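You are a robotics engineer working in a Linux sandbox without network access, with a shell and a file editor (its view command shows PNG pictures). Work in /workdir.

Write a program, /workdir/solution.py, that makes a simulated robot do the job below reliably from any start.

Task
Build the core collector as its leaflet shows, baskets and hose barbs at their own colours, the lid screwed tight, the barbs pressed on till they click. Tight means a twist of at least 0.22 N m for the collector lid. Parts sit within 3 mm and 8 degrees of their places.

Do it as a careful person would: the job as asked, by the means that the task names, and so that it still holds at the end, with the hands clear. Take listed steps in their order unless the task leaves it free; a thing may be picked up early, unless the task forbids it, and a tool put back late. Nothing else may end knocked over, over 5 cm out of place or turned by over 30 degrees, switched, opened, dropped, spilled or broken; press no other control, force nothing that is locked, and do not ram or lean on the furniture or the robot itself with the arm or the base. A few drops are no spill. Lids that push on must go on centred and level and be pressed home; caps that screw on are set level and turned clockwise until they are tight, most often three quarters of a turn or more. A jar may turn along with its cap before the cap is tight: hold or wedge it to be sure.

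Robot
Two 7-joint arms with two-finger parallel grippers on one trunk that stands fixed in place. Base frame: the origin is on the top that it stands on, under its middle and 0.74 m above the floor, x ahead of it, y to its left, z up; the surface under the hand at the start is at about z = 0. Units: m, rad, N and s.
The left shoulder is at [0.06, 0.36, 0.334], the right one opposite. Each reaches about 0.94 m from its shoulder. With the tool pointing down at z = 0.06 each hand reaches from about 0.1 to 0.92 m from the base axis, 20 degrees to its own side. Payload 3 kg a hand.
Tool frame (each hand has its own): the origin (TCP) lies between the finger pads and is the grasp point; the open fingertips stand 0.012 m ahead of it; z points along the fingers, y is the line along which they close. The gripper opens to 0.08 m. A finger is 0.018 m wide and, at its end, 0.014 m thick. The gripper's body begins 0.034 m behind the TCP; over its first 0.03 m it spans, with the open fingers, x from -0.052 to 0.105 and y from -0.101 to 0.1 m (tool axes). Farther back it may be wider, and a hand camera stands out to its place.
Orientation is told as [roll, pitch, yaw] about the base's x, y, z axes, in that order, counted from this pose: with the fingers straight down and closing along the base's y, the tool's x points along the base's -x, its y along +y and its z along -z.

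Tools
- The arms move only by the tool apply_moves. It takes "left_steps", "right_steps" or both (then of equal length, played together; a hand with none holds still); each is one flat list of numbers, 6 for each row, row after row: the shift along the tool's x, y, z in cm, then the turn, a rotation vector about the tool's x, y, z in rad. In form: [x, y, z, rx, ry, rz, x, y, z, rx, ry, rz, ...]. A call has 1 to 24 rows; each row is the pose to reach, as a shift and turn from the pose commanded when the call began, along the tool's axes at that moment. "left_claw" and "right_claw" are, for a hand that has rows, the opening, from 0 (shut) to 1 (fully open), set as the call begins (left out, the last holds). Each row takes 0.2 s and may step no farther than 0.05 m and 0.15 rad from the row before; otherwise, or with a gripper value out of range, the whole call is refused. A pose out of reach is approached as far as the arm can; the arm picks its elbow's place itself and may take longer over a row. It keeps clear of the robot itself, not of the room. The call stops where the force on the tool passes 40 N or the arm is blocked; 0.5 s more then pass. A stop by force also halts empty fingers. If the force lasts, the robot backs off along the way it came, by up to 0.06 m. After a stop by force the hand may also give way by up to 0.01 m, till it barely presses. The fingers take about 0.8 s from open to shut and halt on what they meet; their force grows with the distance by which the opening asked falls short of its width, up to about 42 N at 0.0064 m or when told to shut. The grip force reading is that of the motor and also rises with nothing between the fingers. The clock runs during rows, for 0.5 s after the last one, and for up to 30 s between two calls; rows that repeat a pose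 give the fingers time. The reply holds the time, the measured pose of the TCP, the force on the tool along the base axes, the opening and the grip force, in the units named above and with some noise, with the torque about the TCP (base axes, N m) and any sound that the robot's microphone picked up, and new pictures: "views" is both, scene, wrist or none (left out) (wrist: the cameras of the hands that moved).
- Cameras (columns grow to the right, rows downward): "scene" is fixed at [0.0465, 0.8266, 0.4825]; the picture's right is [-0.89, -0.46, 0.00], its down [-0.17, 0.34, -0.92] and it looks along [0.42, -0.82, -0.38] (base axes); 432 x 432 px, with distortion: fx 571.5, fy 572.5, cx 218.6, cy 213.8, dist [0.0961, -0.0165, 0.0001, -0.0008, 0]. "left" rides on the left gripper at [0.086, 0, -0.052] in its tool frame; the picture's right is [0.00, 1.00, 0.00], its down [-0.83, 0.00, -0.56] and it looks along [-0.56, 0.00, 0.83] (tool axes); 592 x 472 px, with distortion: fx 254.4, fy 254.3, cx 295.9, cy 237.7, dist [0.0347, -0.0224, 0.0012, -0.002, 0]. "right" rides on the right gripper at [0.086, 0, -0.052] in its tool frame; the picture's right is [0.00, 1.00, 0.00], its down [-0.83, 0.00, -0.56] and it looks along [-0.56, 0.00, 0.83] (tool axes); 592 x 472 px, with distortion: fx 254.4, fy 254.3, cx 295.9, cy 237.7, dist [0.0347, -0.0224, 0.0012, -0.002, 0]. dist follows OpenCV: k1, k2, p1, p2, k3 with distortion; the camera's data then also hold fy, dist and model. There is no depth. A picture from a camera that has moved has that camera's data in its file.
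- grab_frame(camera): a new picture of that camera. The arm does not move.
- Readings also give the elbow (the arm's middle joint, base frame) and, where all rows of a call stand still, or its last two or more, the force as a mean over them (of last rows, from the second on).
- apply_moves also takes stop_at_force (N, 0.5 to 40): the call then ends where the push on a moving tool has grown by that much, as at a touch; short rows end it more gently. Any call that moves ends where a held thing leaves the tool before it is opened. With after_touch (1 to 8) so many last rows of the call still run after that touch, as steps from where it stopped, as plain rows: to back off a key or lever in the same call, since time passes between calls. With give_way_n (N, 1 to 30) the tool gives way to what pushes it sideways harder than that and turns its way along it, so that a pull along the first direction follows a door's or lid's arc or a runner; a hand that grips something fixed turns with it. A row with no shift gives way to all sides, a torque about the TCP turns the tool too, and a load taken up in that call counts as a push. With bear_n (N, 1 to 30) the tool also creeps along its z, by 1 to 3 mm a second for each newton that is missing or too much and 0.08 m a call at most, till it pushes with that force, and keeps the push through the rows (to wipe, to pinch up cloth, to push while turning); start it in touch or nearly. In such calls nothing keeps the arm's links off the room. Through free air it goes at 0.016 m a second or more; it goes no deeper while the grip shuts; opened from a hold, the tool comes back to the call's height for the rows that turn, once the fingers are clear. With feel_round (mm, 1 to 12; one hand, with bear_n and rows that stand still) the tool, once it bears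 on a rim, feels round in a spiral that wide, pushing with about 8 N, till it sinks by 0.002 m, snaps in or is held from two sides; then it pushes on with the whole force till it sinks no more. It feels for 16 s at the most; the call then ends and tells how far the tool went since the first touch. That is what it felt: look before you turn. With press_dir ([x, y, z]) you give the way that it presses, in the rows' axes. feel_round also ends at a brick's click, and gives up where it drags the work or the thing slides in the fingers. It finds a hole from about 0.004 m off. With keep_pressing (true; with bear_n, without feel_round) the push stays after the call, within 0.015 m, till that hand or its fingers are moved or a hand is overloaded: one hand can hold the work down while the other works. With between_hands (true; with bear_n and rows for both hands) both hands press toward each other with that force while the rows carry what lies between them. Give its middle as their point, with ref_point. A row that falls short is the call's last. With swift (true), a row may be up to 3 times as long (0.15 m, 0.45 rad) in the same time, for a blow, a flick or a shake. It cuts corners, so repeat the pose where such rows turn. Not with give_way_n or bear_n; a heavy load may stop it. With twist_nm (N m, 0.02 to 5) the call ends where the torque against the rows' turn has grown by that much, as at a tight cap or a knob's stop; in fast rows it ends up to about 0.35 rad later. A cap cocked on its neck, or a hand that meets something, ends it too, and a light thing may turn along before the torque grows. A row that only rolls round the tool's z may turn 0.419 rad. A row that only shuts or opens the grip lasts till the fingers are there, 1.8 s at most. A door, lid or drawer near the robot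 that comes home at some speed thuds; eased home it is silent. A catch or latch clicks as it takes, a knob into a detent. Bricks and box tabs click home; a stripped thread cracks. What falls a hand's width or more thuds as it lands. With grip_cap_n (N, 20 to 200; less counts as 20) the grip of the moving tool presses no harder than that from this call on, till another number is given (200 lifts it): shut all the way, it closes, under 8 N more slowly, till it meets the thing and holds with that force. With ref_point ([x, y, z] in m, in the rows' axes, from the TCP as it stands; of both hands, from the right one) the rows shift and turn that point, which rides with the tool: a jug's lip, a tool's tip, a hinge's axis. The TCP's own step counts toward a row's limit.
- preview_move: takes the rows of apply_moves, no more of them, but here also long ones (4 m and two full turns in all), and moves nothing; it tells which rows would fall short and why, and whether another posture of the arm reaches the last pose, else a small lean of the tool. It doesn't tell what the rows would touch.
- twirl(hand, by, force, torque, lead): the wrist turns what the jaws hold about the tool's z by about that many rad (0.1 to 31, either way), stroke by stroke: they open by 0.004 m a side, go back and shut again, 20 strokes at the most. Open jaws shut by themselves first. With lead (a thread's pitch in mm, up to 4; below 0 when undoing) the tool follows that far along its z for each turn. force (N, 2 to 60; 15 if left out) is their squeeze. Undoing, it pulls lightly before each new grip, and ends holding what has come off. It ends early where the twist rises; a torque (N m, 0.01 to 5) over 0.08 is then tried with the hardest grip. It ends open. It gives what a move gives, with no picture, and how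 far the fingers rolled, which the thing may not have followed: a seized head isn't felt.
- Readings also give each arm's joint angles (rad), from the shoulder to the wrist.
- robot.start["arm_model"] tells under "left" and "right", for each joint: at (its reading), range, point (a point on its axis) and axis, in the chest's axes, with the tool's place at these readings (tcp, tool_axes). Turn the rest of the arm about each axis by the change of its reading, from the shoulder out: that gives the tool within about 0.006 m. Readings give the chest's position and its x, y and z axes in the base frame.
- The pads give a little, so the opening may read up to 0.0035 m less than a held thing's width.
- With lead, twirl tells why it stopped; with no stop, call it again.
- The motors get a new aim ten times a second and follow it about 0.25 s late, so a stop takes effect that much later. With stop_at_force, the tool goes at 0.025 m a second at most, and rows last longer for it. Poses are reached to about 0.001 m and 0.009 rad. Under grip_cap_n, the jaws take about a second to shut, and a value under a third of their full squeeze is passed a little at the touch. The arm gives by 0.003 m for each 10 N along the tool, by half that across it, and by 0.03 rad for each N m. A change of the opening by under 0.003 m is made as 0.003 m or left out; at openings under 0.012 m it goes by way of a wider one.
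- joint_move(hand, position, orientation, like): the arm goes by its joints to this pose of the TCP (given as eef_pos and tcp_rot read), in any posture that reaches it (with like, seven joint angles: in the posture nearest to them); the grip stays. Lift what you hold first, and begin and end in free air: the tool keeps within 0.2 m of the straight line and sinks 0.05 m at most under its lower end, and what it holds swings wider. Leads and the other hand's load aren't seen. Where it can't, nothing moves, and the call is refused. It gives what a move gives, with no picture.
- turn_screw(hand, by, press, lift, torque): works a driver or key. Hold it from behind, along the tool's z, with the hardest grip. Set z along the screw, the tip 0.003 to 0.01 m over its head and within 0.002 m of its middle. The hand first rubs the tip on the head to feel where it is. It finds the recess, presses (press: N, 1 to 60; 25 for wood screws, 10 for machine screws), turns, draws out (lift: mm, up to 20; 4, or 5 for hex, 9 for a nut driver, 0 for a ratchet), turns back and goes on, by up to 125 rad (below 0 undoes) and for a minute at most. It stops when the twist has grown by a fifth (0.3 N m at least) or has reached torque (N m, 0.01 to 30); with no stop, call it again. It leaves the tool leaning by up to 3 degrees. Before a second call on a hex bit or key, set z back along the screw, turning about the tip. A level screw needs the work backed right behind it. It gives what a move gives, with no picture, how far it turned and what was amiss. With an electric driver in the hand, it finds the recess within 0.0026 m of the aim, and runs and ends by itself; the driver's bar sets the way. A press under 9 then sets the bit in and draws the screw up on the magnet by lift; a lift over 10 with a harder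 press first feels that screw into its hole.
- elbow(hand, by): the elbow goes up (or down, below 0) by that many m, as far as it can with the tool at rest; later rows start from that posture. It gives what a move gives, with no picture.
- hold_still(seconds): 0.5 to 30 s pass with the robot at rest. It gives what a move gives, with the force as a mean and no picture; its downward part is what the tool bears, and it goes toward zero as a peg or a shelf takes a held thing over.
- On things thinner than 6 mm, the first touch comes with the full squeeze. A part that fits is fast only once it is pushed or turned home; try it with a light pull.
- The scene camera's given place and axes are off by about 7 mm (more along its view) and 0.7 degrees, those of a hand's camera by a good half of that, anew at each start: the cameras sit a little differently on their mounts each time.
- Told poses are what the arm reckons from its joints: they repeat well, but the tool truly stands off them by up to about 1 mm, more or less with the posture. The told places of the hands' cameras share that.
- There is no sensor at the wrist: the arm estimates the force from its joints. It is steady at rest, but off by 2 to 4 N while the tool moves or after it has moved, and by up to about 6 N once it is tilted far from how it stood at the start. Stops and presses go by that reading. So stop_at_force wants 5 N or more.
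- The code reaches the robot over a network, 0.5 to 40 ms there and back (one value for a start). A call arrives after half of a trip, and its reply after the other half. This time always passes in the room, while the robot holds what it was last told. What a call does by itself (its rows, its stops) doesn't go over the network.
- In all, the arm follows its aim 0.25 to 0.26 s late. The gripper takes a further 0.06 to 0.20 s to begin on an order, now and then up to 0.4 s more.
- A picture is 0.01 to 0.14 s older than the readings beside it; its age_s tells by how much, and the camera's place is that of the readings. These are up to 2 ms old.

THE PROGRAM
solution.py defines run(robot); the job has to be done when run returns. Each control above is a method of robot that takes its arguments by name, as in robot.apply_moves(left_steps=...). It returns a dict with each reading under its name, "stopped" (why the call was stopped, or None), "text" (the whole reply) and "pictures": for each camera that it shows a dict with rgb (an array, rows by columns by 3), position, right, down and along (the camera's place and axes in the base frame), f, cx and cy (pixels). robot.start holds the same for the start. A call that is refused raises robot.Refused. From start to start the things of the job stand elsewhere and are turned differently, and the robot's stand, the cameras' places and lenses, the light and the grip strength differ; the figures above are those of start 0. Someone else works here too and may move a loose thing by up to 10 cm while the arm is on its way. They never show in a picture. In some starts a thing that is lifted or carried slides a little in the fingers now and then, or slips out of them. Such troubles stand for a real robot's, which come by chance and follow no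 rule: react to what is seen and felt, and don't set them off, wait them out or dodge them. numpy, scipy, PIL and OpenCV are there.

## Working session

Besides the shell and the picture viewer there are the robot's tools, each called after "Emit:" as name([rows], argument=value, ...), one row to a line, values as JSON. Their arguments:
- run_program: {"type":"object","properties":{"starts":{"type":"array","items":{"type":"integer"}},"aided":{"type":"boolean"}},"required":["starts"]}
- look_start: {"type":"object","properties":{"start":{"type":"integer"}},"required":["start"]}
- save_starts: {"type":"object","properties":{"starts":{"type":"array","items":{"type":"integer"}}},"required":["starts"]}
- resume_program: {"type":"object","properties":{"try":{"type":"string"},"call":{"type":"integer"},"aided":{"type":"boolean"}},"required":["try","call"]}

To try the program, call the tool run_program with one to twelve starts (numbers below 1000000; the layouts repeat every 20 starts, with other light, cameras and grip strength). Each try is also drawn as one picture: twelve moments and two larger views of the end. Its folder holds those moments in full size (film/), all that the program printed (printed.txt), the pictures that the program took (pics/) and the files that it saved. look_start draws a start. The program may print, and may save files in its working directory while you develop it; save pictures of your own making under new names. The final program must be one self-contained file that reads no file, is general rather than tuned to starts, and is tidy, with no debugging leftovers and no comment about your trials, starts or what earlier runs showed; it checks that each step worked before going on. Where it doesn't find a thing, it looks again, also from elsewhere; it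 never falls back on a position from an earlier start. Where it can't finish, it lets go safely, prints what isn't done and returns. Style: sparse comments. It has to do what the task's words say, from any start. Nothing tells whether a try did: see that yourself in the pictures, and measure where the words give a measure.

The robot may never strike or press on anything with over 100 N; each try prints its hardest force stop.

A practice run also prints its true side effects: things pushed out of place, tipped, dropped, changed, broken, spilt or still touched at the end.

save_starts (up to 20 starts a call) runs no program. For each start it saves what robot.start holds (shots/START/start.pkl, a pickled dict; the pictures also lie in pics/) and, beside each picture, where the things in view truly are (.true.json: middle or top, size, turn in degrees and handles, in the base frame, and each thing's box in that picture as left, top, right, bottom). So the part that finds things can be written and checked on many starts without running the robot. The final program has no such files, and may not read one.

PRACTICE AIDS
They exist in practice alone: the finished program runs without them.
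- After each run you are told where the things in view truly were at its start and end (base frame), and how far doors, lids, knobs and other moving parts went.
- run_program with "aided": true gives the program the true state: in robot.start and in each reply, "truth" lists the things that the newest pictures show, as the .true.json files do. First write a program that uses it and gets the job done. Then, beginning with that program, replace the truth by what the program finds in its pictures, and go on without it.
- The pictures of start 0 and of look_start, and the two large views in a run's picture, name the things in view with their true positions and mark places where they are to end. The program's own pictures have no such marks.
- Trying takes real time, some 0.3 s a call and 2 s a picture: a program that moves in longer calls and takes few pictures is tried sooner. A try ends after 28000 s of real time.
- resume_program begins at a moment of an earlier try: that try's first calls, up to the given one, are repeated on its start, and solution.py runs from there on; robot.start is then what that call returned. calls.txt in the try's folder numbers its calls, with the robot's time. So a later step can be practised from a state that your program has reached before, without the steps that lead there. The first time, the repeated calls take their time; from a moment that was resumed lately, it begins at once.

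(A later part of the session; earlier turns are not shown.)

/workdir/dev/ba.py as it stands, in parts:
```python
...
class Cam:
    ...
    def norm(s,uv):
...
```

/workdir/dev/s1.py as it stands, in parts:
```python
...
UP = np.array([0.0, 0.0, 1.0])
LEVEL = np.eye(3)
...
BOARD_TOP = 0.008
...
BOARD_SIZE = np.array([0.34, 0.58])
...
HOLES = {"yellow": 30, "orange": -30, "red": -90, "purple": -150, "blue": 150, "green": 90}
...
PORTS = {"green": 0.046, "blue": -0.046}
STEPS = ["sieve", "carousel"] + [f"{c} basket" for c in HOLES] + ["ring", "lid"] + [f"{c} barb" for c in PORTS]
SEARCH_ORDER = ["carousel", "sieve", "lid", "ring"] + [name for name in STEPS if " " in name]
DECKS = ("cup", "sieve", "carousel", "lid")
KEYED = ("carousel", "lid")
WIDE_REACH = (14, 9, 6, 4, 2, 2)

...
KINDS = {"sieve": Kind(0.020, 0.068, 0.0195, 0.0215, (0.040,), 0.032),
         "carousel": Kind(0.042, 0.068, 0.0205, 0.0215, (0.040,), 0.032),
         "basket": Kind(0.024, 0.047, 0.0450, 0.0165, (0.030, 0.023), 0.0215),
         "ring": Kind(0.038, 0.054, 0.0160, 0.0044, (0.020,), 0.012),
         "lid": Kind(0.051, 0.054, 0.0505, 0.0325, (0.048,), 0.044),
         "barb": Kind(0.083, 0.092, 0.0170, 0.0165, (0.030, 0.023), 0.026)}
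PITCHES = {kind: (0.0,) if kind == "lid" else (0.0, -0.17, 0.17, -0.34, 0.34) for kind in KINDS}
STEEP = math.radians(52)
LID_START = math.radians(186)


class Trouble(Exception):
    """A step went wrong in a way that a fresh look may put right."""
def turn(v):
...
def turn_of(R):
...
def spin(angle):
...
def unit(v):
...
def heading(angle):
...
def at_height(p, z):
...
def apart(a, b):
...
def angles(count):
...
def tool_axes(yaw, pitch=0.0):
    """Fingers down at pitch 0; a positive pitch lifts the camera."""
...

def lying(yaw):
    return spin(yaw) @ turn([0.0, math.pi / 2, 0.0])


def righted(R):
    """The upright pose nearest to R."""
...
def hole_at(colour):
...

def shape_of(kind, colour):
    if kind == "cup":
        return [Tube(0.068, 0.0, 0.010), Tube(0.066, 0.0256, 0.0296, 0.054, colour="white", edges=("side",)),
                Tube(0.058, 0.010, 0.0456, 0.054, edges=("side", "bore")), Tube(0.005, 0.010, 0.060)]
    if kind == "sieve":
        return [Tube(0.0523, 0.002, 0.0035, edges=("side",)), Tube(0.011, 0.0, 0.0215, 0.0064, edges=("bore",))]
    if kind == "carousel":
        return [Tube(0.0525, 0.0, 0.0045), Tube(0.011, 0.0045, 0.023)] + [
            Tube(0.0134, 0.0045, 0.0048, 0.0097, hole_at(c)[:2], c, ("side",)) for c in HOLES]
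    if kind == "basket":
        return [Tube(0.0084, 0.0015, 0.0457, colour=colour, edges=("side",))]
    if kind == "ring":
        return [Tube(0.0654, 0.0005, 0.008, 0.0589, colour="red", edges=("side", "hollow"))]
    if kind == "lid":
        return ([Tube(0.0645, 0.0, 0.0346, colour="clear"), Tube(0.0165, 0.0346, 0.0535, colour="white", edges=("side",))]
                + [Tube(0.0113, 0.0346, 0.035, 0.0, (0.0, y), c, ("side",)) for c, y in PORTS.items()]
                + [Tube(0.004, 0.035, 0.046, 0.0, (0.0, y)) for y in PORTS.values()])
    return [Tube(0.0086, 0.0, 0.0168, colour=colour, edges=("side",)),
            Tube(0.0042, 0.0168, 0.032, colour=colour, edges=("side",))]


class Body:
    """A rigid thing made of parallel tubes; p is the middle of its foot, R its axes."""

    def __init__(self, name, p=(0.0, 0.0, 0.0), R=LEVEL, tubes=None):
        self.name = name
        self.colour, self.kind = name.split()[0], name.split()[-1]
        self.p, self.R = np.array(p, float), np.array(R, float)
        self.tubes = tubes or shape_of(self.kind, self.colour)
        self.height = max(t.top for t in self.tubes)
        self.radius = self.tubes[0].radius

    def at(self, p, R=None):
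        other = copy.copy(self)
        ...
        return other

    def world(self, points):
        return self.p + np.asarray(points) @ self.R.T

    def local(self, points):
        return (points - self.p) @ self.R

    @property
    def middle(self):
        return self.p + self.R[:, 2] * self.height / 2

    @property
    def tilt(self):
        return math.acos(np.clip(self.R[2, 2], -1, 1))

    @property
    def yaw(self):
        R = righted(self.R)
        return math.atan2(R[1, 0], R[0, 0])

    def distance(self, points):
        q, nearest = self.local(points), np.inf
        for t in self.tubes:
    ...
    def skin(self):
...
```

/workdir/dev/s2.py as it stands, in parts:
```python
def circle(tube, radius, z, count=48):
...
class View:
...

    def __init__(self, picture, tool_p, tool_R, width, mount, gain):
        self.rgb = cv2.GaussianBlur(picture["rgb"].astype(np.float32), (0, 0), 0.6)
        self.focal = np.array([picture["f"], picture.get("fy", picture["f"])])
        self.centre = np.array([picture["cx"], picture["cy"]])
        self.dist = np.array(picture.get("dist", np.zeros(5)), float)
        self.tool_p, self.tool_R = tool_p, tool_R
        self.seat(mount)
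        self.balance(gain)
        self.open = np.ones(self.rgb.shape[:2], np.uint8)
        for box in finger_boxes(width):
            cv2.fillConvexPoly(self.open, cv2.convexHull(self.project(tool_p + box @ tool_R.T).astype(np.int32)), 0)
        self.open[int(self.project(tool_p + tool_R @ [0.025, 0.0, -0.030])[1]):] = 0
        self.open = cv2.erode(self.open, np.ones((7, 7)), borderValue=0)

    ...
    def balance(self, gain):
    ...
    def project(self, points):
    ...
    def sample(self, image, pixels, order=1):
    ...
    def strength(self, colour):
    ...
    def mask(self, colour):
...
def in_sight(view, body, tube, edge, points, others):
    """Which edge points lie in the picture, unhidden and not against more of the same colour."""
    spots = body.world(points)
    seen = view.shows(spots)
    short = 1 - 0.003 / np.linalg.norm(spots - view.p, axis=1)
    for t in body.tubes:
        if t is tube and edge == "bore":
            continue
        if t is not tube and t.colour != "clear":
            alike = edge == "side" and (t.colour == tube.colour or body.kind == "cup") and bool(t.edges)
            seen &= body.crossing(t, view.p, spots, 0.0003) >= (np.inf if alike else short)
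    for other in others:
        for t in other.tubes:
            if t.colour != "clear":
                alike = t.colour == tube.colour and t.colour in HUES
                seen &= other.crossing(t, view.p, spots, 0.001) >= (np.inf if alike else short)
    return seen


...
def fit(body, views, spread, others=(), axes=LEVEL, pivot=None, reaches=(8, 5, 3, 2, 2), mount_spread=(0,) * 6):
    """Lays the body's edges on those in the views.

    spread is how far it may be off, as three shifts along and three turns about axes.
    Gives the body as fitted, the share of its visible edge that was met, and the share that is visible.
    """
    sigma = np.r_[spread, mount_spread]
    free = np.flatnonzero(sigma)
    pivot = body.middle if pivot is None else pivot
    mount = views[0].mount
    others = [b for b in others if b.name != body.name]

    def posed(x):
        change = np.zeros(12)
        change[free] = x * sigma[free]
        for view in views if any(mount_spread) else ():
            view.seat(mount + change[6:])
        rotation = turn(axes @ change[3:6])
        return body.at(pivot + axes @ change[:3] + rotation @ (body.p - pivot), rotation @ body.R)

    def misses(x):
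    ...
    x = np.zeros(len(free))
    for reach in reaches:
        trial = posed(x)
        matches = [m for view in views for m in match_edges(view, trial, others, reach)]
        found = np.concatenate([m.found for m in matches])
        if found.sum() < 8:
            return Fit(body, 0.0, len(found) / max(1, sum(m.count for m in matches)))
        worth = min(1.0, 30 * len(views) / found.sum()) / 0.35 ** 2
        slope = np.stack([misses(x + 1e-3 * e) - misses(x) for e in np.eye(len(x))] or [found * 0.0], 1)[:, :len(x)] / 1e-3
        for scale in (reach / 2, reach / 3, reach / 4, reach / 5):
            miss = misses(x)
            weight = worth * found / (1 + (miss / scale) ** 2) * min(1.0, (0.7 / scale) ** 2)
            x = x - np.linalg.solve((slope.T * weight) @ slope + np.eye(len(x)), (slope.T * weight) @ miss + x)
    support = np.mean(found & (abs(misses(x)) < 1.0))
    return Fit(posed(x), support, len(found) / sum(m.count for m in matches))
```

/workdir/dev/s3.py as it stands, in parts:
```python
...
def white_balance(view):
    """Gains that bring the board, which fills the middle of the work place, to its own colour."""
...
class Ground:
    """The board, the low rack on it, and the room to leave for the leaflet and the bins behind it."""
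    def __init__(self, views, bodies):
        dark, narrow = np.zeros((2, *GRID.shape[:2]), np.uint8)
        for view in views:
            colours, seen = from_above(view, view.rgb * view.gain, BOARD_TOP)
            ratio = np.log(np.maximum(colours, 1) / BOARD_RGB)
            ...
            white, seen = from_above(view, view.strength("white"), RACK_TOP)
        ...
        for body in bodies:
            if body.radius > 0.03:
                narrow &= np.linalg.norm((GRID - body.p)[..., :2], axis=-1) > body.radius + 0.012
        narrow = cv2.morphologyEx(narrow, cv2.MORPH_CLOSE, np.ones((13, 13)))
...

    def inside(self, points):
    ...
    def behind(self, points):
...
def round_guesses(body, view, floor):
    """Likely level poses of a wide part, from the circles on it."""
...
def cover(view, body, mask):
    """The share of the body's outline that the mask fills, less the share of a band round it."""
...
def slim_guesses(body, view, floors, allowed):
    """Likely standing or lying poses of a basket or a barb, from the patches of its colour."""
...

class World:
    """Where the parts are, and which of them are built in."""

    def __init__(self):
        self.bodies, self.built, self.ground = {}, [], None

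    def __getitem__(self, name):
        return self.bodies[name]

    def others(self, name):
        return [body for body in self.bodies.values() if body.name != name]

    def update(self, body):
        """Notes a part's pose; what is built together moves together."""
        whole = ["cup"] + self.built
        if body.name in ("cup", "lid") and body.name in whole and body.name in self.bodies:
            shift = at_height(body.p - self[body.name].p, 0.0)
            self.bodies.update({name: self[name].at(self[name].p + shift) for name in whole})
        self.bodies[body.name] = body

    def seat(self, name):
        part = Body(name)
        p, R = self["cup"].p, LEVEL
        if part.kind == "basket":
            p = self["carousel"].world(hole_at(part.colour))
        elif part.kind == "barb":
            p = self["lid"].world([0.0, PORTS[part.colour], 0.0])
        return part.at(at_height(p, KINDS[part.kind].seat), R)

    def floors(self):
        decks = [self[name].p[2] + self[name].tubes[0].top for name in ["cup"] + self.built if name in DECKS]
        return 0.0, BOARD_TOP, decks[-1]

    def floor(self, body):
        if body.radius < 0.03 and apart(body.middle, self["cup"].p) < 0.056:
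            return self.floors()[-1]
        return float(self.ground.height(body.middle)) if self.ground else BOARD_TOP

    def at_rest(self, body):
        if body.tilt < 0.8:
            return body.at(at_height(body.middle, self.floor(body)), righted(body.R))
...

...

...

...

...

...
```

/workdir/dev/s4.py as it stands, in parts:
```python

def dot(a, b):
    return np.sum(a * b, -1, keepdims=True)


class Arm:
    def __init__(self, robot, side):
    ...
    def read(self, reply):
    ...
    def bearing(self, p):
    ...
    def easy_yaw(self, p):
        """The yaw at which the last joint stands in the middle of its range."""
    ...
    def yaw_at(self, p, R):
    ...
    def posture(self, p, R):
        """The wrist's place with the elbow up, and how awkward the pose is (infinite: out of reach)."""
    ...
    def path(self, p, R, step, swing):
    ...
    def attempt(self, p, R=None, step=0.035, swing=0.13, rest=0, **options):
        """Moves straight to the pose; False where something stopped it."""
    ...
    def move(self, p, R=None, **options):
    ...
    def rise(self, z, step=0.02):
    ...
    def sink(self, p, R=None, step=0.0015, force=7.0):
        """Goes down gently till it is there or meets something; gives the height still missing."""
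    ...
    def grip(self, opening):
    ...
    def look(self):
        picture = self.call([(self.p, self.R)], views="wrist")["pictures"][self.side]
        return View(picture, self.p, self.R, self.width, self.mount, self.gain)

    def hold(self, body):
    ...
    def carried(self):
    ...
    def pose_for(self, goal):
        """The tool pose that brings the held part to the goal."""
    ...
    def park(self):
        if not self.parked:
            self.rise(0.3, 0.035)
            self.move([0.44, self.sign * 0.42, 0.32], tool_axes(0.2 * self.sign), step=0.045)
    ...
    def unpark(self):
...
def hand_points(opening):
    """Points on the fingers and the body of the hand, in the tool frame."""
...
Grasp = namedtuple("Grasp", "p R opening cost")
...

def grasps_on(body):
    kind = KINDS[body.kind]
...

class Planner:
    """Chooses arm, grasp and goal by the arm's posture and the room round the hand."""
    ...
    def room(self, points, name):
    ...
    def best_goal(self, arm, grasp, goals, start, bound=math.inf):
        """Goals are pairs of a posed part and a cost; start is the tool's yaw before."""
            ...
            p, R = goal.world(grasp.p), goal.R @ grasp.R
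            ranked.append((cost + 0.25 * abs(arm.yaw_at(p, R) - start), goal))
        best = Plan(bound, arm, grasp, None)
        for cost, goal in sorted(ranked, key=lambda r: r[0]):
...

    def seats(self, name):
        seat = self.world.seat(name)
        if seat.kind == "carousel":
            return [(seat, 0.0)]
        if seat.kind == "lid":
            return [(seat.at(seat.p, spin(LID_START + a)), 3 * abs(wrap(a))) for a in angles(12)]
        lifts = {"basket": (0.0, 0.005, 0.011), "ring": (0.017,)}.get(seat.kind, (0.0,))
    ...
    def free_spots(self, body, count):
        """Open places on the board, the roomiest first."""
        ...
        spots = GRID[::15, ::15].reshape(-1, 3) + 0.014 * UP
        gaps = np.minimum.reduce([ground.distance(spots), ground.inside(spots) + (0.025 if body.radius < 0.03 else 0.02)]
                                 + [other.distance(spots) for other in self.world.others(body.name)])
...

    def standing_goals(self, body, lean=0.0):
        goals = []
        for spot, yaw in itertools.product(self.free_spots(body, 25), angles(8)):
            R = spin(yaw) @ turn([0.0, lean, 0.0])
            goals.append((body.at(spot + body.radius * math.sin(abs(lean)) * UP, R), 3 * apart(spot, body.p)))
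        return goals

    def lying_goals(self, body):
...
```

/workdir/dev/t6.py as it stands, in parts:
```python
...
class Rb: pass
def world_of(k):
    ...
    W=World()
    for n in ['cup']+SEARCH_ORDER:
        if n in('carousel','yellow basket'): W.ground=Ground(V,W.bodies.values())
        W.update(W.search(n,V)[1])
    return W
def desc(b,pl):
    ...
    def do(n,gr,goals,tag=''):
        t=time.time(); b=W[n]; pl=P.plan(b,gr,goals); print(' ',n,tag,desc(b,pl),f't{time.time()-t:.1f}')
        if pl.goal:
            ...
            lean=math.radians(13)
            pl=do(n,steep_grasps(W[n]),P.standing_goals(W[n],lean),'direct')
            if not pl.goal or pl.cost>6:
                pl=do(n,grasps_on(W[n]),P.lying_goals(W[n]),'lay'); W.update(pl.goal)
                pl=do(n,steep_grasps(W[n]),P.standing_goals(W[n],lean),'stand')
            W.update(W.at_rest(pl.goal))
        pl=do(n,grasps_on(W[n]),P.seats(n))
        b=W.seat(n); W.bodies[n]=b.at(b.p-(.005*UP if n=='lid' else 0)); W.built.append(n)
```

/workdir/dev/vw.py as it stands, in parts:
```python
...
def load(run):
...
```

```bash
cd /workdir/dev; python3 - <<'E'
s=open('s1.py').read()
s=s.replace('''def lying(yaw):
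    return spin(yaw) @ turn([0.0, math.pi / 2, 0.0])
''','''def lying(yaw, tilt=math.pi / 2):
    return spin(yaw) @ turn([0.0, tilt, 0.0])
''')
s=s.replace('''    @property
    def yaw(self):
        R = righted(self.R)
        return math.atan2(R[1, 0], R[0, 0])
''','''    @property
    def fallen(self):
        return self.tilt > 0.8

    @property
    def pointing(self):
        return math.atan2(self.R[1, 2], self.R[0, 2])
''')
s=s.replace("        self.radius = self.tubes[0].radius\n","        self.radius = self.tubes[0].radius\n        self.wide = self.radius > 0.03\n")
s=s.replace("R=LEVEL, tubes=None):","R=LEVEL):").replace("tubes or shape_of","shape_of")
s=s.replace("a.m","a.m")
s=s.replace('''LID_START = math.radians(186)
''','''LID_TURN = math.radians(546)
LID_LEAD = 0.005 / LID_TURN
''')
open('s1.py','w').write(s)

s=open('s2.py').read()
s=s.replace("width, mount, gain):","width, mount, gain, carried=None):")
s=s.replace("        self.tool_p, self.tool_R = tool_p, tool_R\n","        self.tool_p, self.tool_R, self.carried = tool_p, tool_R, carried\n")
s=s.replace("""    for other in others:
        for t in other.tubes:
            if t.colour != "clear":""","""    for other in [*others, view.carried]:
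        for t in other.tubes if other and other.name != body.name else ():
            if t.colour != "clear":""")
s=s.replace("    others = [b for b in others if b.name != body.name]\n","")
s=s.replace("""np.stack([misses(x + 1e-3 * e) - misses(x) for e in np.eye(len(x))] or [found * 0.0], 1)[:, :len(x)] / 1e-3""","""(np.stack([misses(x + 1e-3 * e) for e in np.eye(len(x))], 1) - misses(x)[:, None]) / 1e-3""")
open('s2.py','w').write(s)

s=open('s3.py').read()
s=s.replace("if body.radius > 0.03:\n                narrow","if body.wide:\n                narrow")
s=s[:s.index('class World:')]
s+='''class World:
    """Where the parts are, and which of them are built in."""

    def __init__(self):
        self.bodies, self.built, self.ground = {}, ["cup"], None

    def __getitem__(self, name):
        if name not in self.bodies:
            raise Trouble(f"the {name} is not to be seen")
        return self.bodies[name]

    def others(self, name):
        return [body for body in self.bodies.values() if body.name != name]

    def seat(self, name):
        part = Body(name)
        p = self["cup"].p
        if part.kind == "basket":
            p = self["carousel"].world(hole_at(part.colour))
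        elif part.kind == "barb":
            p = self["lid"].world([0.0, PORTS[part.colour], 0.0])
        return part.at(at_height(p, KINDS[part.kind].seat))

    def deck(self):
        """Height of the topmost plate of the collector."""
        return max(self[name].p[2] + self[name].tubes[0].top for name in self.built if name in DECKS)

    def floor(self, body):
        if not body.wide and apart(body.middle, self["cup"].p) < 0.056:
            return self.deck()
        return float(self.ground.height(body.middle))

    def at_rest(self, body):
        """The nearest pose in which the part would lie still."""
        floor = self.floor(body)
        if body.fallen:
            R = lying(body.pointing)
            return body.at(at_height(body.middle, floor + body.radius) - R[:, 2] * body.height / 2, R)
        off = -self.ground.inside(body.p)
        if body.wide and 0 < off < body.radius:
            slope = BOARD_TOP / (body.radius + off)
            beyond = (abs(body.p - self.ground.middle)[:2] - BOARD_SIZE / 2 >= off - 1e-9) * np.sign(body.p - self.ground.middle)[:2]
            return body.at(at_height(body.p, slope * body.radius), turn(slope * np.cross(UP, [*beyond, 0.0])) @ righted(body.R))
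        return body.at(at_height(body.middle, floor), righted(body.R))

    def slide(self, body, views, slack, sink=0.0, lean=0.0):
        yaw = 0.25 if body.fallen else 0.12 if body.kind in KEYED else 0.0
        found = fit(body, views, (slack, slack, sink, lean, lean, yaw), self.others(body.name), reaches=WIDE_REACH)
        body = found.body
        return found._replace(body=body.at(body.p, lying(body.pointing, body.tilt))) if body.fallen else found

    def refit(self, body, views, slack=0.005):
        """Fits a loose part as resting flat, unless the views show that it leans on something."""
        free = self.slide(body, views, slack, 0.003, 0.08 if body.wide else 0.15)
        flat = max((self.slide(self.at_rest(b), views, slack) for b in (body, free.body)), key=lambda f: f.support)
        return flat if flat.support > free.support - 0.1 else free

    def clashes(self, body):
        if body.wide:
            core, gap = body.world(body.skin()), -0.005
        else:
            core, gap = body.world(np.outer([0.25, 0.5, 0.75], UP) * body.height), 0.002
        return any(other.distance(core).min() < gap for other in self.others(body.name))

    def plausible(self, body, floor):
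        return (abs(floor - self.floor(body)) < 0.001 and self.ground.inside(body.middle) > -0.2
                and self.ground.behind(body.middle) > 0 and not self.clashes(body))

    def score(self, found, views):
        body = found.body
        score = found.support * min(1.0, found.seen * len(views) / 0.3)
        if not body.wide:
            score = (score + max(cover(view, body, view.mask(body.colour)) for view in views)) / 2
        elif body.kind == "sieve":
            face = body.world(np.vstack([circle(body.tubes[0], radius, 0.003) for radius in (0.02, 0.035)]))
            score *= max(np.median(view.sample(view.strength("white"), view.project(face))) for view in views) > 85
        return score

    def note_best(self, fits, views):
        score, body = max(((self.score(f, views), f.body) for f in fits if not self.clashes(f.body)),
                          key=lambda s: s[0], default=(0.0, None))
        if body: note("best", body, round(score, 2))  #dev
        if score > FOUND:
            self.bodies[body.name] = body
        return score > FOUND

    def confirm(self, body, views):
        return self.note_best([self.refit(body, views)], views)

    def search(self, name, views, hints=()):
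        """Looks for a loose part all over the views."""
        part = Body(name)
        fits = [self.refit(hint, views, 0.008) for hint in hints]
        for view in views:
            if part.wide:
                fits += [self.refit(guess, views) for guess in round_guesses(part, view, BOARD_TOP)]
            else:
                floors = 0.0, BOARD_TOP, self.deck()
                fits += [self.slide(guess, views, 0.005) for guess in slim_guesses(part, view, floors, self.plausible)]
        return self.note_best(fits, views)

    def follow(self, name, views):
        """Refits a part of the collector, wherever that stands now, and shifts the rest with it."""
        old = self.bodies.setdefault(name, Body(name, BOARD_TOP * UP))
        found = self.slide(old, views, 0.003)
        if self.score(found, views) < FOUND:
            fits = [self.slide(guess, views, 0.005) for view in views for guess in round_guesses(old, view, old.p[2])]
            found = max(fits, key=lambda f: self.score(f, views))
        note("follow", found.body, round(found.support, 2), round(found.seen, 2))  #dev
        if self.score(found, views) < FOUND:
            return False
        self.bodies.update({n: self[n].at(self[n].p + found.body.p - old.p) for n in self.built})
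        self.bodies[name] = found.body
        return True
'''
open('s3.py','w').write(s)
s=open('s1.py').read()
s=s.replace("WIDE_REACH =","FOUND = 0.5\nWIDE_REACH =")
open('s1.py','w').write(s)

s=open('s4.py').read()
s=s.replace('''

def dot(a, b):
    return np.sum(a * b, -1, keepdims=True)
''','')
s=s.replace("self.width, self.mount, self.gain)","self.width, self.mount, self.gain, self.held and self.carried())")
s=s.replace("self.rise(0.3, 0.035)","self.rise(0.2, 0.035)")
a=s.index('def grasps_on(body):'); b=s.index('class Planner:')
s=s[:a]+'''def low_grasp(body, along, R, opening, cost):
    """A grasp on a lying part, as deep as the fingertips can go; R is the tool's axes with the part along x."""
    height = 0.0013 - body.radius - (hand_points(opening)[:32] @ R[2]).min()
    return Grasp(along * UP + lying(0).T @ R[:, 2] * height / R[2, 2], lying(0).T @ R, opening, cost)


def top_grasps(body):
    kind = KINDS[body.kind]
    if body.fallen:
        return [low_grasp(body, 0.023 if body.kind == "basket" else 0.009, turn([roll, 0, 0]) @ tool_axes(yaw, pitch),
                          opening, 4 * abs(pitch) + 15 * abs(roll) + i)
                for yaw in (0, math.pi) for pitch in (0, -0.25, 0.25) for roll in (0, -0.08, 0.08, -0.16, 0.16)
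                for i, opening in enumerate(kind.take)]
    grasps = []
    for yaw in np.radians([72, 108, -72, -108]) if body.kind == "lid" else angles(24):
        point = 0.0622 * heading(yaw + math.pi / 2) if body.kind == "ring" else np.zeros(3)
        for side, pitch in itertools.product((0, math.pi) if body.kind == "ring" else (0,), PITCHES[body.kind]):
            grasps += [Grasp(point + (kind.hold + 0.007 * abs(pitch)) * UP, tool_axes(yaw + side, pitch), opening,
                             (pitch / 0.15) ** 2 + i) for i, opening in enumerate(kind.take)]
    return grasps


def steep_grasps(body):
    """A lying part taken from over its top end, so that tipping the hand stands it up."""
    return [low_grasp(body, 0.030 if body.kind == "basket" else 0.005, tool_axes(0.0, STEEP), KINDS[body.kind].take[0], 0.0)]


'''+s[b:]
s=s.replace('''            ranked.append((cost + 0.25 * abs(arm.yaw_at(p, R) - start), goal))
''','''            if goal.kind == "lid":
                cost += 2 * max(0.0, arm.easy_yaw(p) - arm.yaw_at(p, R))
            ranked.append((cost + 0.25 * abs(arm.yaw_at(p, R) - start), goal))
''')
s=s.replace("""    def seats(self, name):
        seat = self.world.seat(name)
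""","""    def seats(self, body):
        seat = self.world.seat(body.name)
""")
s=s.replace("spin(LID_START + a)","spin(LID_TURN + a)")
s=s.replace('''    def standing_goals(self, body, lean=0.0):
        goals = []
        for spot, yaw in itertools.product(self.free_spots(body, 25), angles(8)):
            R = spin(yaw) @ turn([0.0, lean, 0.0])
            goals.append((body.at(spot + body.radius * math.sin(abs(lean)) * UP, R), 3 * apart(spot, body.p)))
        return goals
''','''    def resting_goals(self, body, tilt):
        lift = body.radius * math.sin(tilt)
        return [(body.at(spot + lift * UP, lying(yaw, tilt)), 3 * apart(spot, body.p))
                for spot in self.free_spots(body, 25) for yaw in angles(8)]

    def standing_goals(self, body):
        """The part is let go leaning a little, as the hand can't tip all the way, and rights itself."""
        return self.resting_goals(body, 0.14 if body.kind == "basket" else 0.22)
''')
s=s.replace("""ground.inside(spots) + (0.025 if body.radius < 0.03 else 0.02)]""","""ground.inside(spots) + 0.025]""")
open('s4.py','w').write(s)
E
cat > s5.py <<'E'


STATIONS = ((0.40, 0.20, 0.0), (0.36, 0.34, 0.4), (0.42, 0.18, -0.8))
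# Shifts and turns to try when a part does not go in at once.
SEEK = [(0.0, 0.0, 0.0)] + [(r, a + k * math.pi / 6, (0.0, 0.09, -0.09)[i % 3] * k)
                            for k, r in enumerate((0.0012, 0.0022)) for i, a in enumerate(angles(6))]


class Job:
    def __init__(self, robot):
        self.arms = [Arm(robot, side) for side in ("left", "right")]
        self.arm = self.arms[1]
        self.world = World()
        self.planner = Planner(self.world, self.arms)
        self.hints = []

    def use(self, arm):
        for other in self.arms:
            if other is not arm:
                other.park()
        arm.unpark()
        self.arm = arm

    def overview(self, x, y, yaw):
        middle = self.world.ground.middle[1] / 2 if self.world.ground else 0.0
        for arm in self.arms:
            arm.rise(0.2, 0.035)
        for arm in sorted(self.arms, key=lambda a: a.sign * a.p[1]):
            arm.unpark()
            arm.move([x, middle + arm.sign * y, 0.31], tool_axes(arm.sign * yaw, 0.36), step=0.045)
        return [arm.look() for arm in self.arms]

    def calibrate(self, arm):
        """Finds how the camera sits on the hand, from four views of the empty cup."""
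        self.use(arm)
        cup, views = self.world["cup"], []
        for swing, past, z, pitch in ((0.0, 0.0, 0.15, 0.5), (-1.2, 0.02, 0.14, 0), (0.3, 0.02, 0.14, 0), (1.8, 0.02, 0.14, 0)):
            yaw = arm.bearing(cup.p) - arm.sign * swing
            arm.move(at_height(cup.p + past * heading(yaw), z), tool_axes(yaw, pitch))
            views.append(arm.look())
        for shift in sorted(itertools.product((0, -0.007, 0.007), repeat=3), key=np.linalg.norm):
            for view in views:
                view.seat(np.r_[shift, 0, 0, 0])
            found = fit(cup, views, (0.006, 0.006, 0, 0, 0, 0), reaches=(14, 10, 7, 5, 3, 2, 2),
                        mount_spread=(0.005,) * 3 + (0.008,) * 3)
            note("calib", arm.side, found.body, views[0].mount * 1e3, found.support)  #dev
            if found.support > 0.85:
                arm.mount, self.world.bodies["cup"] = views[0].mount, found.body
                return
        raise Trouble("the views of the cup do not agree")

    def prepare(self, station):
        views = self.overview(*station)
        for arm, view in zip(self.arms, views):
            arm.gain = white_balance(view)
            view.balance(arm.gain)
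        if not any(self.world.follow("cup", [view]) for view in sorted(views, key=lambda v: abs(v.p[1]))):
            raise Trouble("the cup is not to be seen")
        for arm, view in zip(self.arms, views):
            self.calibrate(arm)
            view.seat(arm.mount)
        for name in SEARCH_ORDER:
            if name in (SEARCH_ORDER[0], SEARCH_ORDER[4]):
                self.world.ground = Ground(views, self.world.bodies.values())
            self.world.search(name, views)

    def survey(self, wanted):
        """Looks the whole place over again, from further stations while the wanted part is missing."""
        world = self.world
        loose = [name for name in SEARCH_ORDER if name not in world.built]
        before = {name: world.bodies.pop(name) for name in loose if name in world.bodies}
        for station in STATIONS:
            views = self.overview(*station)
            anchored = world.follow("lid" if "lid" in world.built else "cup", views)
            for name, body in before.items():
                if name not in world.bodies and name != wanted:
                    world.confirm(body, views)
            for name in loose:
                if name not in world.bodies:
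                    world.search(name, views, [b for b in [*before.values(), *self.hints] if b.name == name])
            if anchored and wanted in world.bodies:
                return

    def travel(self, p, R, opening=None):
        """Goes up, over everything and down to the pose."""
        arm = self.arm
        hand = hand_points(round(opening or arm.width, 3))
        if arm.held:
            hand = np.vstack([hand, arm.held.world(arm.held.skin())])
        name = arm.held.name if arm.held else None
        for z in np.arange(max(p[2], 0.13), 0.26, 0.02):
            way = arm.path(at_height(p, z), R, 0.03, 0.3)
            if all(self.planner.room(at_height(q, z) + hand @ S.T, name) > 0.015 for q, S in way[:-1]):
                break
        arm.rise(z)
        arm.move(at_height(p, z), R, opening=opening)
        arm.move(p, R, step=0.02)

    def approach(self, name, grasps, goals):
        """Hovers over the part until a close look bears out the plan."""
        world = self.world
        for _ in range(4):
            body = world[name]
            plan = self.planner.plan(body, grasps(body), goals(body))
            if not plan.goal:
                raise Trouble("there is no room to grasp it")
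            note("plan", body, plan.arm.side, round(plan.cost, 1), plan.grasp.p * 1e3, plan.grasp.opening, "goal", plan.goal.p * 1e3)  #dev
            self.use(plan.arm)
            p = body.world(plan.grasp.p)
            tops = [b.world(b.skin())[:, 2].max() for b in world.bodies.values() if apart(b.p, p) < b.radius + 0.05]
            self.travel(at_height(p, max(p[2] + 0.04, max(tops) + 0.03, 0.085)), body.R @ plan.grasp.R, plan.grasp.opening)
            tag("near " + name)  #dev
            views = [self.arm.look()]
            if not (world.confirm(body, views) or world.search(name, views)):
                raise Trouble("it is not where it was")
            if apart(world[name].middle, body.middle) < 0.006 and np.linalg.norm(turn_of(world[name].R @ body.R.T)) < 0.2:
                return plan
        raise Trouble("it is seen somewhere else each time")

    def take(self, name, grasps, goals):
        plan = self.approach(name, grasps, goals)
        arm, body = self.arm, self.world[name]
        p, R = body.world(plan.grasp.p), body.R @ plan.grasp.R
        if arm.sink(p + 0.01 * UP, R, step=0.004, force=8) > 0.004 or arm.sink(p, R, step=0.002) > 0.003:
            raise Trouble("something is in the fingers' way")
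        arm.grip(0.0)
        if abs(arm.width - KINDS[body.kind].width) > 0.0035:
            raise Trouble("the fingers did not close on it")
        arm.hold(body.at(body.p + (arm.p - p) @ R[:, 1] * R[:, 1]))
        del self.world.bodies[name]
        self.hints = [body]
        arm.move(arm.p + 0.03 * UP, step=0.008)
        return plan

    def check_hold(self, view):
        """Refits the part in the hand, allowing for a slide where it does not lie as it did."""
        arm, body = self.arm, self.arm.carried()
        twist = 0.03 if body.wide and body.kind != "sieve" else 0.0
        fits = [fit(body, [view], spread, self.world.others(body.name), arm.R, arm.p, reaches) for spread, reaches in (
            ((0.001, 0.0005, 0.001, 0.015, 0.025, twist), (6, 4, 3, 2, 2)),
            ((0.004, 0.001, 0.008, 0.05, 0.15, 5 * twist), (24, 16, 10, 6, 4, 2, 2)))]
        found = fits[fits[1].support > fits[0].support + 0.08]
        note("hold", found.body, [round(f.support, 2) for f in fits], round(found.seen, 2), (found.body.p - body.p) @ arm.R * 1e3)  #dev
        if found.support < 0.4:
            raise Trouble("it does not lie in the fingers as it should")
        arm.hold(found.body)

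    def let_go(self):
        arm, body = self.arm, self.arm.carried()
        arm.held, self.hints = None, [body]
        self.world.bodies[body.name] = body
        arm.grip(KINDS[body.kind].release)
        arm.move(arm.p + 0.025 * UP, step=0.006)

    def set_down(self, goal):
        arm = self.arm
        p, R = arm.pose_for(goal)
        self.travel(p + 0.04 * UP, R)
        arm.sink(p + 0.008 * UP, R, step=0.004, force=8)
        arm.sink(p - 0.0005 * UP, R, step=0.001, force=6)
        self.let_go()
        self.world.bodies[goal.name] = self.world.at_rest(self.world[goal.name])

    def stand_up(self, name):
        body, planner = self.world[name], self.planner
        if planner.plan(body, steep_grasps(body), planner.standing_goals(body)).cost > 4:
            self.set_down(self.take(name, top_grasps, planner.lying_goals).goal)
        self.set_down(self.take(name, steep_grasps, planner.standing_goals).goal)

    def line_up(self, plan):
        """Looks at the collector and at the part in hand; gives the goal as it then stands."""
        arm, world, goal = self.arm, self.world, plan.goal
        anchor = {"basket": "carousel", "barb": "lid"}.get(goal.kind, "cup")
        entry = KINDS[goal.kind].entry
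        for _ in range(3):
            seat = world.seat(goal.name)
            p, R = arm.pose_for(goal.at(at_height(goal.p, max(entry, 0.066) + 0.02)))
            self.travel(p - 0.045 * goal.wide * unit(at_height(R[:, 0], 0.0)), R)
            tag("off " + goal.name)  #dev
            views = [arm.look()]
            self.check_hold(views[0])
            if not world.follow(anchor, views):
                raise Trouble(f"the {anchor} is not where it was")
            if apart(world.seat(goal.name).p, seat.p) < 0.006:
                break
            goal = self.planner.best_goal(arm, plan.grasp, self.planner.seats(goal), arm.yaw_at(arm.p, arm.R)).goal
            if not goal:
                raise Trouble("its place can't be reached with this grasp")
        goal = goal.at(at_height(world.seat(goal.name).p, goal.p[2]))
        arm.move(*arm.pose_for(goal.at(at_height(goal.p, max(entry, 0.066) + 0.02))), step=0.015)
        arm.sink(*arm.pose_for(goal.at(at_height(goal.p, entry + 0.01))), step=0.004, force=8)
        tag("over " + goal.name)  #dev
        views.append(arm.look())
        self.check_hold(views[1])
        if not goal.wide:
            world.follow(anchor, views)
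        return goal.at(at_height(world.seat(goal.name).p, goal.p[2]))

    def insert(self, goal, home):
        """Lowers the part until its foot is below the height home, feeling round where it lands on an edge."""
        arm, entry = self.arm, KINDS[goal.kind].entry
        depth = goal.p[2] - (0.007 if goal.kind == "ring" else 0.001)
        for reach, way, twist in SEEK:
            aim = goal.at(goal.p + reach * heading(way), spin(twist * (goal.kind == "carousel")) @ goal.R)
            for gap in (0.006, 0.004, 0.002):
                arm.attempt(*arm.pose_for(aim.at(at_height(aim.p, entry + gap))), step=0.002, stop_at_force=8)
            note("entry", arm.carried(), "aim", aim.p * 1e3); peek(arm)  #dev
            arm.sink(*arm.pose_for(aim.at(at_height(aim.p, depth))))
            entry = arm.carried().p[2]
            note("sunk", arm.carried(), arm.force); peek(arm)  #dev
            if entry < home:
                return
            arm.move(arm.p + 0.005 * UP, step=0.002)
        raise Trouble("it does not go in")

    def screw(self):
        """Turns the lid clockwise, stroke by stroke, until it has twice stopped the wrist."""
        arm = self.arm
        self.world.bodies["lid"], arm.held = arm.carried(), None
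        low, turned, stops = arm.easy_yaw(arm.p) - 1.6, 0.0, 0
        while stops < 2:
            if turned > LID_TURN + 4:
                raise Trouble("the lid does not get tight")
            yaw, slow = arm.yaw_at(arm.p, arm.R), stops or turned > LID_TURN - 0.5
            stroke = min(yaw - low, 0.7 if slow else LID_TURN - 0.4 - turned)
            free = arm.attempt(arm.p - LID_LEAD * stroke * UP, spin(-stroke) @ arm.R, swing=0.03 if slow else 0.1, twist_nm=0.3)
            stroke = yaw - arm.yaw_at(arm.p, arm.R)
            turned += stroke
            stops = 0 if free else 1 if stroke > 0.2 else stops + 1
            note("stroke", round(math.degrees(turned)), free, stops, arm.force); peek(arm, "lid", "cup")  #dev
            if not free or yaw - stroke < low + 0.3:
                arm.grip(KINDS["lid"].release)
                back = math.radians(36) * math.floor((low + 3.3 - yaw + stroke) / math.radians(36)) * (yaw - stroke < low + 0.8)
                if stops < 2:
                    arm.move(arm.p, spin(back) @ arm.R, swing=0.3)
                    arm.grip(0.0)
        lid = self.world["lid"]
        self.world.bodies["lid"] = lid.at(at_height(lid.p, KINDS["lid"].seat - 0.005), spin(-turned) @ righted(lid.R))
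        arm.move(arm.p + 0.025 * UP, step=0.006)

    def press(self):
        """Pushes the held barb down until it clicks."""
        arm = self.arm
        for force in (28, 33):
            arm.attempt(arm.p - 0.014 * UP, step=0.0008, stop_at_force=force)
            note("pressed", arm.carried(), arm.force, arm.heard)  #dev
            arm.move(arm.p + max(0.0, arm.force[2] - 3) * 0.0003 * UP, step=0.002)
            if arm.heard:
                return
        raise Trouble("the barb does not click")

    def is_home(self, name):
        """Checks in a picture that the part sits where it belongs."""
        arm, world, body = self.arm, self.world, self.world[name]
        seat = world.seat(name)
        seat = seat.at(at_height(seat.p, seat.p[2] - {"lid": 0.005, "barb": 0.001}.get(seat.kind, 0.0)), righted(body.R))
        self.travel(at_height(seat.p - 0.02 * seat.wide * unit(at_height(arm.R[:, 0], 0.0)), max(0.125, arm.p[2])), arm.R)
        tag("done " + name)  #dev
        views = [arm.look()]
        home, free = world.slide(seat, views, 0.0015), world.slide(seat, views, 0.003, 0.004, 0.15)
        note("check", home.body, round(home.support, 2), round(home.seen, 2), "free", free.body, round(free.support, 2))  #dev
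        good = home.support > max(FOUND, free.support - 0.15) and apart(home.body.p, seat.p) < 0.0028
        world.bodies[name] = home.body if good else free.body
        return good

    def install(self, name):
        if self.world[name].fallen:
            self.stand_up(name)
        goal = self.line_up(self.take(name, top_grasps, self.planner.seats))
        self.arm.heard = ""
        self.insert(goal, {"ring": 0.06, "lid": 0.0535, "barb": 0.089}.get(goal.kind, goal.p[2] + 0.003))
        if goal.kind == "barb":
            self.press()
        if goal.kind == "lid":
            self.screw()
        else:
            self.let_go()
        if not self.is_home(name):
            raise Trouble("it does not sit right")
        self.world.built.append(name)

    def free_hands(self):
        """Puts down what is held and brings the hand up."""
        arm = self.arm
        try:
            if arm.held:
                arm.rise(0.15, 0.006)
                body, held = arm.carried(), arm.held
                grasp = Grasp(-held.p @ held.R, held.R.T, 0.0, 0.0)
                goals = self.planner.resting_goals(body, math.pi / 2 if body.fallen else 0.0)
                goal = self.planner.best_goal(arm, grasp, goals, arm.yaw_at(arm.p, arm.R)).goal
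                self.set_down(goal or self.hints[0])
        except Trouble as trouble:
            print(f"Putting down: {trouble}.")
        arm.held = None
        arm.grip(min(0.08, arm.width + 0.006))
        arm.attempt(at_height(arm.p, max(arm.p[2], 0.16)), step=0.008)

    def insist(self, label, step, tries):
        for count in range(tries):
            try:
                return step(count)
            except Trouble as trouble:
                print(f"{label}: {trouble}.")
                note("TROUBLE", label, trouble)  #dev
                self.free_hands()
        raise Trouble(f"{label} failed {tries} times")

    def build(self):
        self.insist("first look", lambda count: self.prepare(STATIONS[count % len(STATIONS)]), 4)
        for name in STEPS:
            def step(count):
                if count or name not in self.world.bodies:
                    self.survey(name)
                self.install(name)
            self.insist(name, step, 6)


def run(robot):
    job = Job(robot)
    try:
        job.build()
        print("The collector is built.")
    except (Trouble, robot.Refused) as trouble:
        print(f"Stopped: {trouble}. Not done: {', '.join(name for name in STEPS if name not in job.world.built)}.")
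    job.arm.attempt(at_height(job.arm.p, max(job.arm.p[2], 0.25)))
E
cat > devtop.py <<'E'


_NAMES={'collector cup':'cup','sieve disc':'sieve','basket carousel':'carousel','seal ring':'ring','collector lid':'lid','vacuum hose barb':'blue barb','probe hose barb':'green barb',**{c+' core basket':c+' basket' for c in HOLES}}
_LONG={v:k for k,v in _NAMES.items()}
def _show(x):
    if isinstance(x, Body):
        s=f"{x.name}({x.p[0]*1e3:.1f},{x.p[1]*1e3:.1f},{x.p[2]*1e3:.1f} t{math.degrees(x.tilt):.0f}"
        if x.kind in KEYED: s+=f" y{math.degrees(math.atan2(x.R[1,0],x.R[0,0])):.0f}"
        t=TAP.T.get(_LONG[x.name])
        if t:
            h={'sieve':.022,'basket':.046,'lid':.054,'barb':.033}.get(x.kind,x.height)
            e=(x.p+x.R[:,2]*h/2-t['centre'])*1e3
            s+=f" |e {e[0]:.1f},{e[1]:.1f},{e[2]:.1f} T{t['tilt']}"+(f" Y{(t['yaw']+270)%360-180:.0f}" if x.kind in KEYED+('cup',) else '')
        return s+")"
    if isinstance(x, np.ndarray): return "["+",".join(f"{v:.1f}" for v in x.ravel())+"]"
    if isinstance(x, list): return "["+",".join(str(v) for v in x)+"]"
    return str(round(x,3)) if isinstance(x,float) else str(x)
def note(*a): TAP.note(*[_show(x) for x in a])
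def tag(t): TAP.tag=t
PEEK=False
def peek(arm,*names):
    if PEEK and TAP.T:
        TAP.tag='peek'; arm.robot.grab_frame(camera=arm.side)
        if arm.held: note("peek",arm.carried())
        for n in names: t=TAP.T[_LONG[n]]; note("true",n,t['centre'],t['yaw'],t['tilt'])
E
cat > mk.sh <<'E'
#!/bin/bash
# mk.sh [dev|peek|final] [extra file]
cd /workdir/dev
if [ "$1" = final ]; then cat s1.py s2.py s3.py s4.py s5.py | python3 -c "
import sys
print(''.join(l for l in sys.stdin if not l.rstrip().endswith('#dev')),end='')" > ../solution.py
else cat s1.py s2.py s3.py s4.py s5.py devtop.py $2 harness.py > ../solution.py
[ "$1" = peek ] && sed -i 's/^PEEK=False/PEEK=True/' ../solution.py
fi
python3 -m py_compile ../solution.py && wc -l ../solution.py
E
chmod +x mk.sh; ./mk.sh peek
python3 - <<'E'
t=open('/workdir/dev/tl.py').read()
t=t.replace("NAMES={","def note(*a): pass\nNAMES={",1)
open('/workdir/dev/tl.py','w').write(t)
t=open('/workdir/dev/t6.py').read()
a=t.index("    for n in ['cup']+SEARCH_ORDER"); b=t.index("    return W")
t=t[:a]+"""    W.follow('cup',V)
    for n in SEARCH_ORDER:
        if n in('carousel','yellow basket'): W.ground=Ground(V,W.bodies.values())
        W.search(n,V)
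"""+t[b:]
t=t.replace("P.standing_goals(W[n],lean)","P.standing_goals(W[n])").replace("grasps_on","top_grasps").replace("P.seats(n)","P.seats(W[n])").replace("W.update(pl.goal)","W.bodies[n]=pl.goal").replace("W.update(W.at_rest(pl.goal))","W.bodies[n]=W.at_rest(pl.goal)")
t=t.replace("print(' ',n,tag,","(pl.cost>3.2 or tag or 'lid' in n) and print(' ',n,tag,")
open('/workdir/dev/t6.py','w').write(t)
E
python3 t6.py 0 2 4 8 10 13 15 17 18
```

```text
1311 ../solution.py
start 0
  lid  r c4.8 o48 (43,-24,58) y50 l0 r20.0 s0.1 (27,0,102) y168 l0 r19.8 s0.8 t0.0
  green barb direct NONE t0.0
  green barb lay r c3.6 o30 (46,-5,23) y-53 l14 r7.6 s0.0 (33,-20,23) y0 l14 r20.0 s0.1 t0.2
  green barb stand r c1.1 o30 (33,-20,24) y-0 l52 r9.7 s0.0 (33,-20,25) y15 l-25 r20.0 s0.1 t0.0
  blue barb direct NONE t0.0
  blue barb lay l c5.6 o30 (46,5,25) y16 l14 r4.7 s0.0 (29,-23,25) y-83 l14 r20.0 s0.0 t0.1
  blue barb stand r c1.9 o30 (30,-23,24) y-0 l52 r20.0 s0.0 (33,-20,25) y15 l-25 r20.0 s0.1 t0.0
start 2
  lid  l c1.0 o48 (43,-17,58) y36 l0 r20.0 s0.0 (27,0,102) y-42 l0 r19.8 s0.0 t0.0
  green barb direct NONE t0.0
  green barb lay r c7.1 o30 (45,-5,28) y85 l14 r5.7 s0.1 (29,22,28) y81 l14 r20.0 s0.0 t0.1
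  green barb stand l c1.8 o30 (30,22,24) y0 l52 r20.0 s0.0 (33,19,25) y-13 l-25 r20.0 s0.0 t0.0
  blue barb direct NONE t0.0
  blue barb lay r c4.2 o30 (44,2,23) y-21 l14 r4.4 s0.0 (29,22,23) y81 l14 r20.0 s0.0 t0.1
  blue barb stand l c1.8 o30 (30,22,24) y0 l52 r20.0 s0.0 (33,19,25) y-13 l-25 r20.0 s0.0 t0.0
start 4
  lid  r c4.7 o48 (42,-21,58) y49 l-0 r20.0 s0.1 (27,-0,102) y168 l0 r19.8 s0.8 t0.0
  green barb direct NONE t0.0
  green barb lay NONE t0.1Traceback (most recent call last):
  File "/workdir/dev/t6.py", line 36, in <module>
    pl=do(n,steep_grasps(W[n]),P.standing_goals(W[n]),'stand')
            ~~~~~~~~~~~~^^^^^^
  File "<string>", line 821, in steep_grasps
AttributeError: 'NoneType' object has no attribute 'kind'
```

```bash
cd /workdir/dev; cat > t7.py <<'E'
exec(open('t6.py').read().split("for k in map(int")[0])
k=int(sys.argv[1]); n=sys.argv[2]
W=world_of(k)
rb=Rb(); rb.start=pickle.load(open(f'/workdir/shots/{k}/start.pkl','rb')); arms=[Arm(rb,'left'),Arm(rb,'right')]
P=Planner(W,arms)
for m in STEPS[:10]:
    b=W.seat(m); W.bodies[m]=b.at(b.p-(.005*UP if m=='lid' else 0)); W.built.append(m)
b=W[n]; print(b.p,math.degrees(b.pointing),W['blue barb'].p,W['green barb'].p)
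for g in top_grasps(b):
    p,R=b.world(g.p),b.R@g.R; pts=p+hand_points(g.opening)@R.T
    d={o.name:o.distance(pts).min() for o in W.others(n)}; d['behind']=W.ground.behind(pts).min(); d['rack']=W.ground.distance(pts[:32]).min()
    if g.opening<.025: print(f'{g.cost:.1f}',np.round(R[2],2),[round(a.posture(p,R)[1],1) for a in arms],{k:round(v*1e3,1) for k,v in d.items() if v<.004})
E
python3 t7.py 4 'green barb'
```

```text
[0.44 0.   0.02] -39.525967111046334 [0.45 0.03 0.01] [0.44 0.   0.02]
1.0 [ 0.  0. -1.] [0.0, 1.1] {'cup': np.float64(2.2), 'lid': np.float64(-11.3), 'orange basket': np.float64(-2.2), 'blue barb': np.float64(-0.3)}
2.2 [ 0.   -0.08 -1.  ] [0.0, 1.2] {'lid': np.float64(-16.5), 'orange basket': np.float64(1.0), 'blue barb': np.float64(-0.3)}
2.2 [ 0.    0.08 -1.  ] [0.0, 1.2] {'cup': np.float64(1.0), 'carousel': np.float64(2.4), 'lid': np.float64(-17.1), 'ring': np.float64(3.2), 'orange basket': np.float64(-5.0), 'blue barb': np.float64(-0.3)}
3.4 [ 0.   -0.16 -0.99] [0.0, 1.2] {'lid': np.float64(-8.0), 'blue barb': np.float64(-0.3), 'behind': np.float64(0.9)}
3.4 [ 0.    0.16 -0.99] [0.0, 1.6] {'cup': np.float64(-0.7), 'carousel': np.float64(-1.4), 'lid': np.float64(-15.2), 'ring': np.float64(-0.9), 'orange basket': np.float64(-5.3), 'blue barb': np.float64(-0.3)}
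2.0 [-0.25  0.   -0.97] [1.3, inf] {'cup': np.float64(-1.7), 'carousel': np.float64(-1.7), 'lid': np.float64(-15.6), 'ring': np.float64(0.0), 'yellow basket': np.float64(-0.8), 'orange basket': np.float64(-3.1), 'blue barb': np.float64(-1.9)}
3.2 [-0.25 -0.08 -0.97] [1.3, 3.2] {'cup': np.float64(-1.4), 'carousel': np.float64(-1.5), 'lid': np.float64(-13.2), 'ring': np.float64(0.6), 'yellow basket': np.float64(2.1), 'orange basket': np.float64(-0.8), 'blue barb': np.float64(-2.0)}
3.2 [-0.25  0.08 -0.97] [1.1, inf] {'cup': np.float64(-1.3), 'carousel': np.float64(-1.9), 'sieve': np.float64(0.6), 'lid': np.float64(-16.3), 'ring': np.float64(2.1), 'yellow basket': np.float64(-4.0), 'orange basket': np.float64(-5.4), 'blue barb': np.float64(-1.0)}
4.4 [-0.24 -0.16 -0.96] [1.0, 2.9] {'cup': np.float64(0.2), 'carousel': np.float64(-1.0), 'lid': np.float64(-17.1), 'ring': np.float64(-2.3), 'yellow basket': np.float64(0.3), 'orange basket': np.float64(1.8), 'blue barb': np.float64(-2.1)}
4.4 [-0.24  0.16 -0.96] [0.7, inf] {'cup': np.float64(-1.7), 'carousel': np.float64(3.7), 'sieve': np.float64(-0.5), 'lid': np.float64(-13.3), 'ring': np.float64(-2.6), 'yellow basket': np.float64(-5.2), 'orange basket': np.float64(-7.1), 'blue barb': np.float64(-0.5)}
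2.0 [ 0.25  0.   -0.97] [0.0, 1.1] {'lid': np.float64(-1.9), 'blue barb': np.float64(-1.3), 'behind': np.float64(-2.4)}
3.2 [ 0.25 -0.08 -0.97] [0.0, 1.1] {'blue barb': np.float64(-0.8), 'behind': np.float64(-7.5)}
3.2 [ 0.25  0.08 -0.97] [0.0, 1.1] {'lid': np.float64(-4.8), 'blue barb': np.float64(-0.7)}
4.4 [ 0.24 -0.16 -0.96] [0.0, 1.1] {'blue barb': np.float64(-0.2), 'behind': np.float64(-12.5)}
4.4 [ 0.24  0.16 -0.96] [0.0, 1.1] {'lid': np.float64(-11.4), 'orange basket': np.float64(3.7), 'blue barb': np.float64(-0.3)}
1.0 [ 0. -0. -1.] [1.5, 0.0] {'blue barb': np.float64(-0.3), 'behind': np.float64(-30.6)}
2.2 [ 0.    0.08 -1.  ] [2.3, 0.0] {'blue barb': np.float64(-0.3), 'behind': np.float64(-35.3)}
2.2 [-0.   -0.08 -1.  ] [1.5, 0.1] {'blue barb': np.float64(-0.3), 'behind': np.float64(-23.7)}
3.4 [ 0.    0.16 -0.99] [3.1, 0.0] {'blue barb': np.float64(-0.3), 'behind': np.float64(-39.9)}
3.4 [-0.   -0.16 -0.99] [1.5, 0.4] {'blue barb': np.float64(-0.3), 'behind': np.float64(-16.4)}
2.0 [-0.25 -0.   -0.97] [1.6, 0.0] {'blue barb': np.float64(-1.3), 'behind': np.float64(-47.7)}
3.2 [-0.25  0.08 -0.97] [2.2, 0.0] {'blue barb': np.float64(-0.8), 'behind': np.float64(-51.6)}
3.2 [-0.25 -0.08 -0.97] [1.5, 0.0] {'blue barb': np.float64(-0.7), 'behind': np.float64(-42.2)}
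4.4 [-0.24  0.16 -0.96] [2.8, 0.0] {'blue barb': np.float64(-0.2), 'behind': np.float64(-55.3)}
4.4 [-0.24 -0.16 -0.96] [1.5, 0.0] {'blue barb': np.float64(-0.3), 'behind': np.float64(-36.2)}
2.0 [ 0.25 -0.   -0.97] [2.9, 0.0] {'blue barb': np.float64(-1.9), 'behind': np.float64(-8.4)}
3.2 [ 0.25  0.08 -0.97] [3.9, 0.0] {'blue barb': np.float64(-2.0), 'behind': np.float64(-13.9)}
3.2 [ 0.25 -0.08 -0.97] [2.6, 0.0] {'lid': np.float64(3.3), 'blue barb': np.float64(-1.0), 'behind': np.float64(0.0)}
4.4 [ 0.24  0.16 -0.96] [inf, 0.0] {'blue barb': np.float64(-2.1), 'behind': np.float64(-19.5)}
4.4 [ 0.24 -0.16 -0.96] [2.2, 0.2] {'lid': np.float64(2.5), 'blue barb': np.float64(-0.5)}
```

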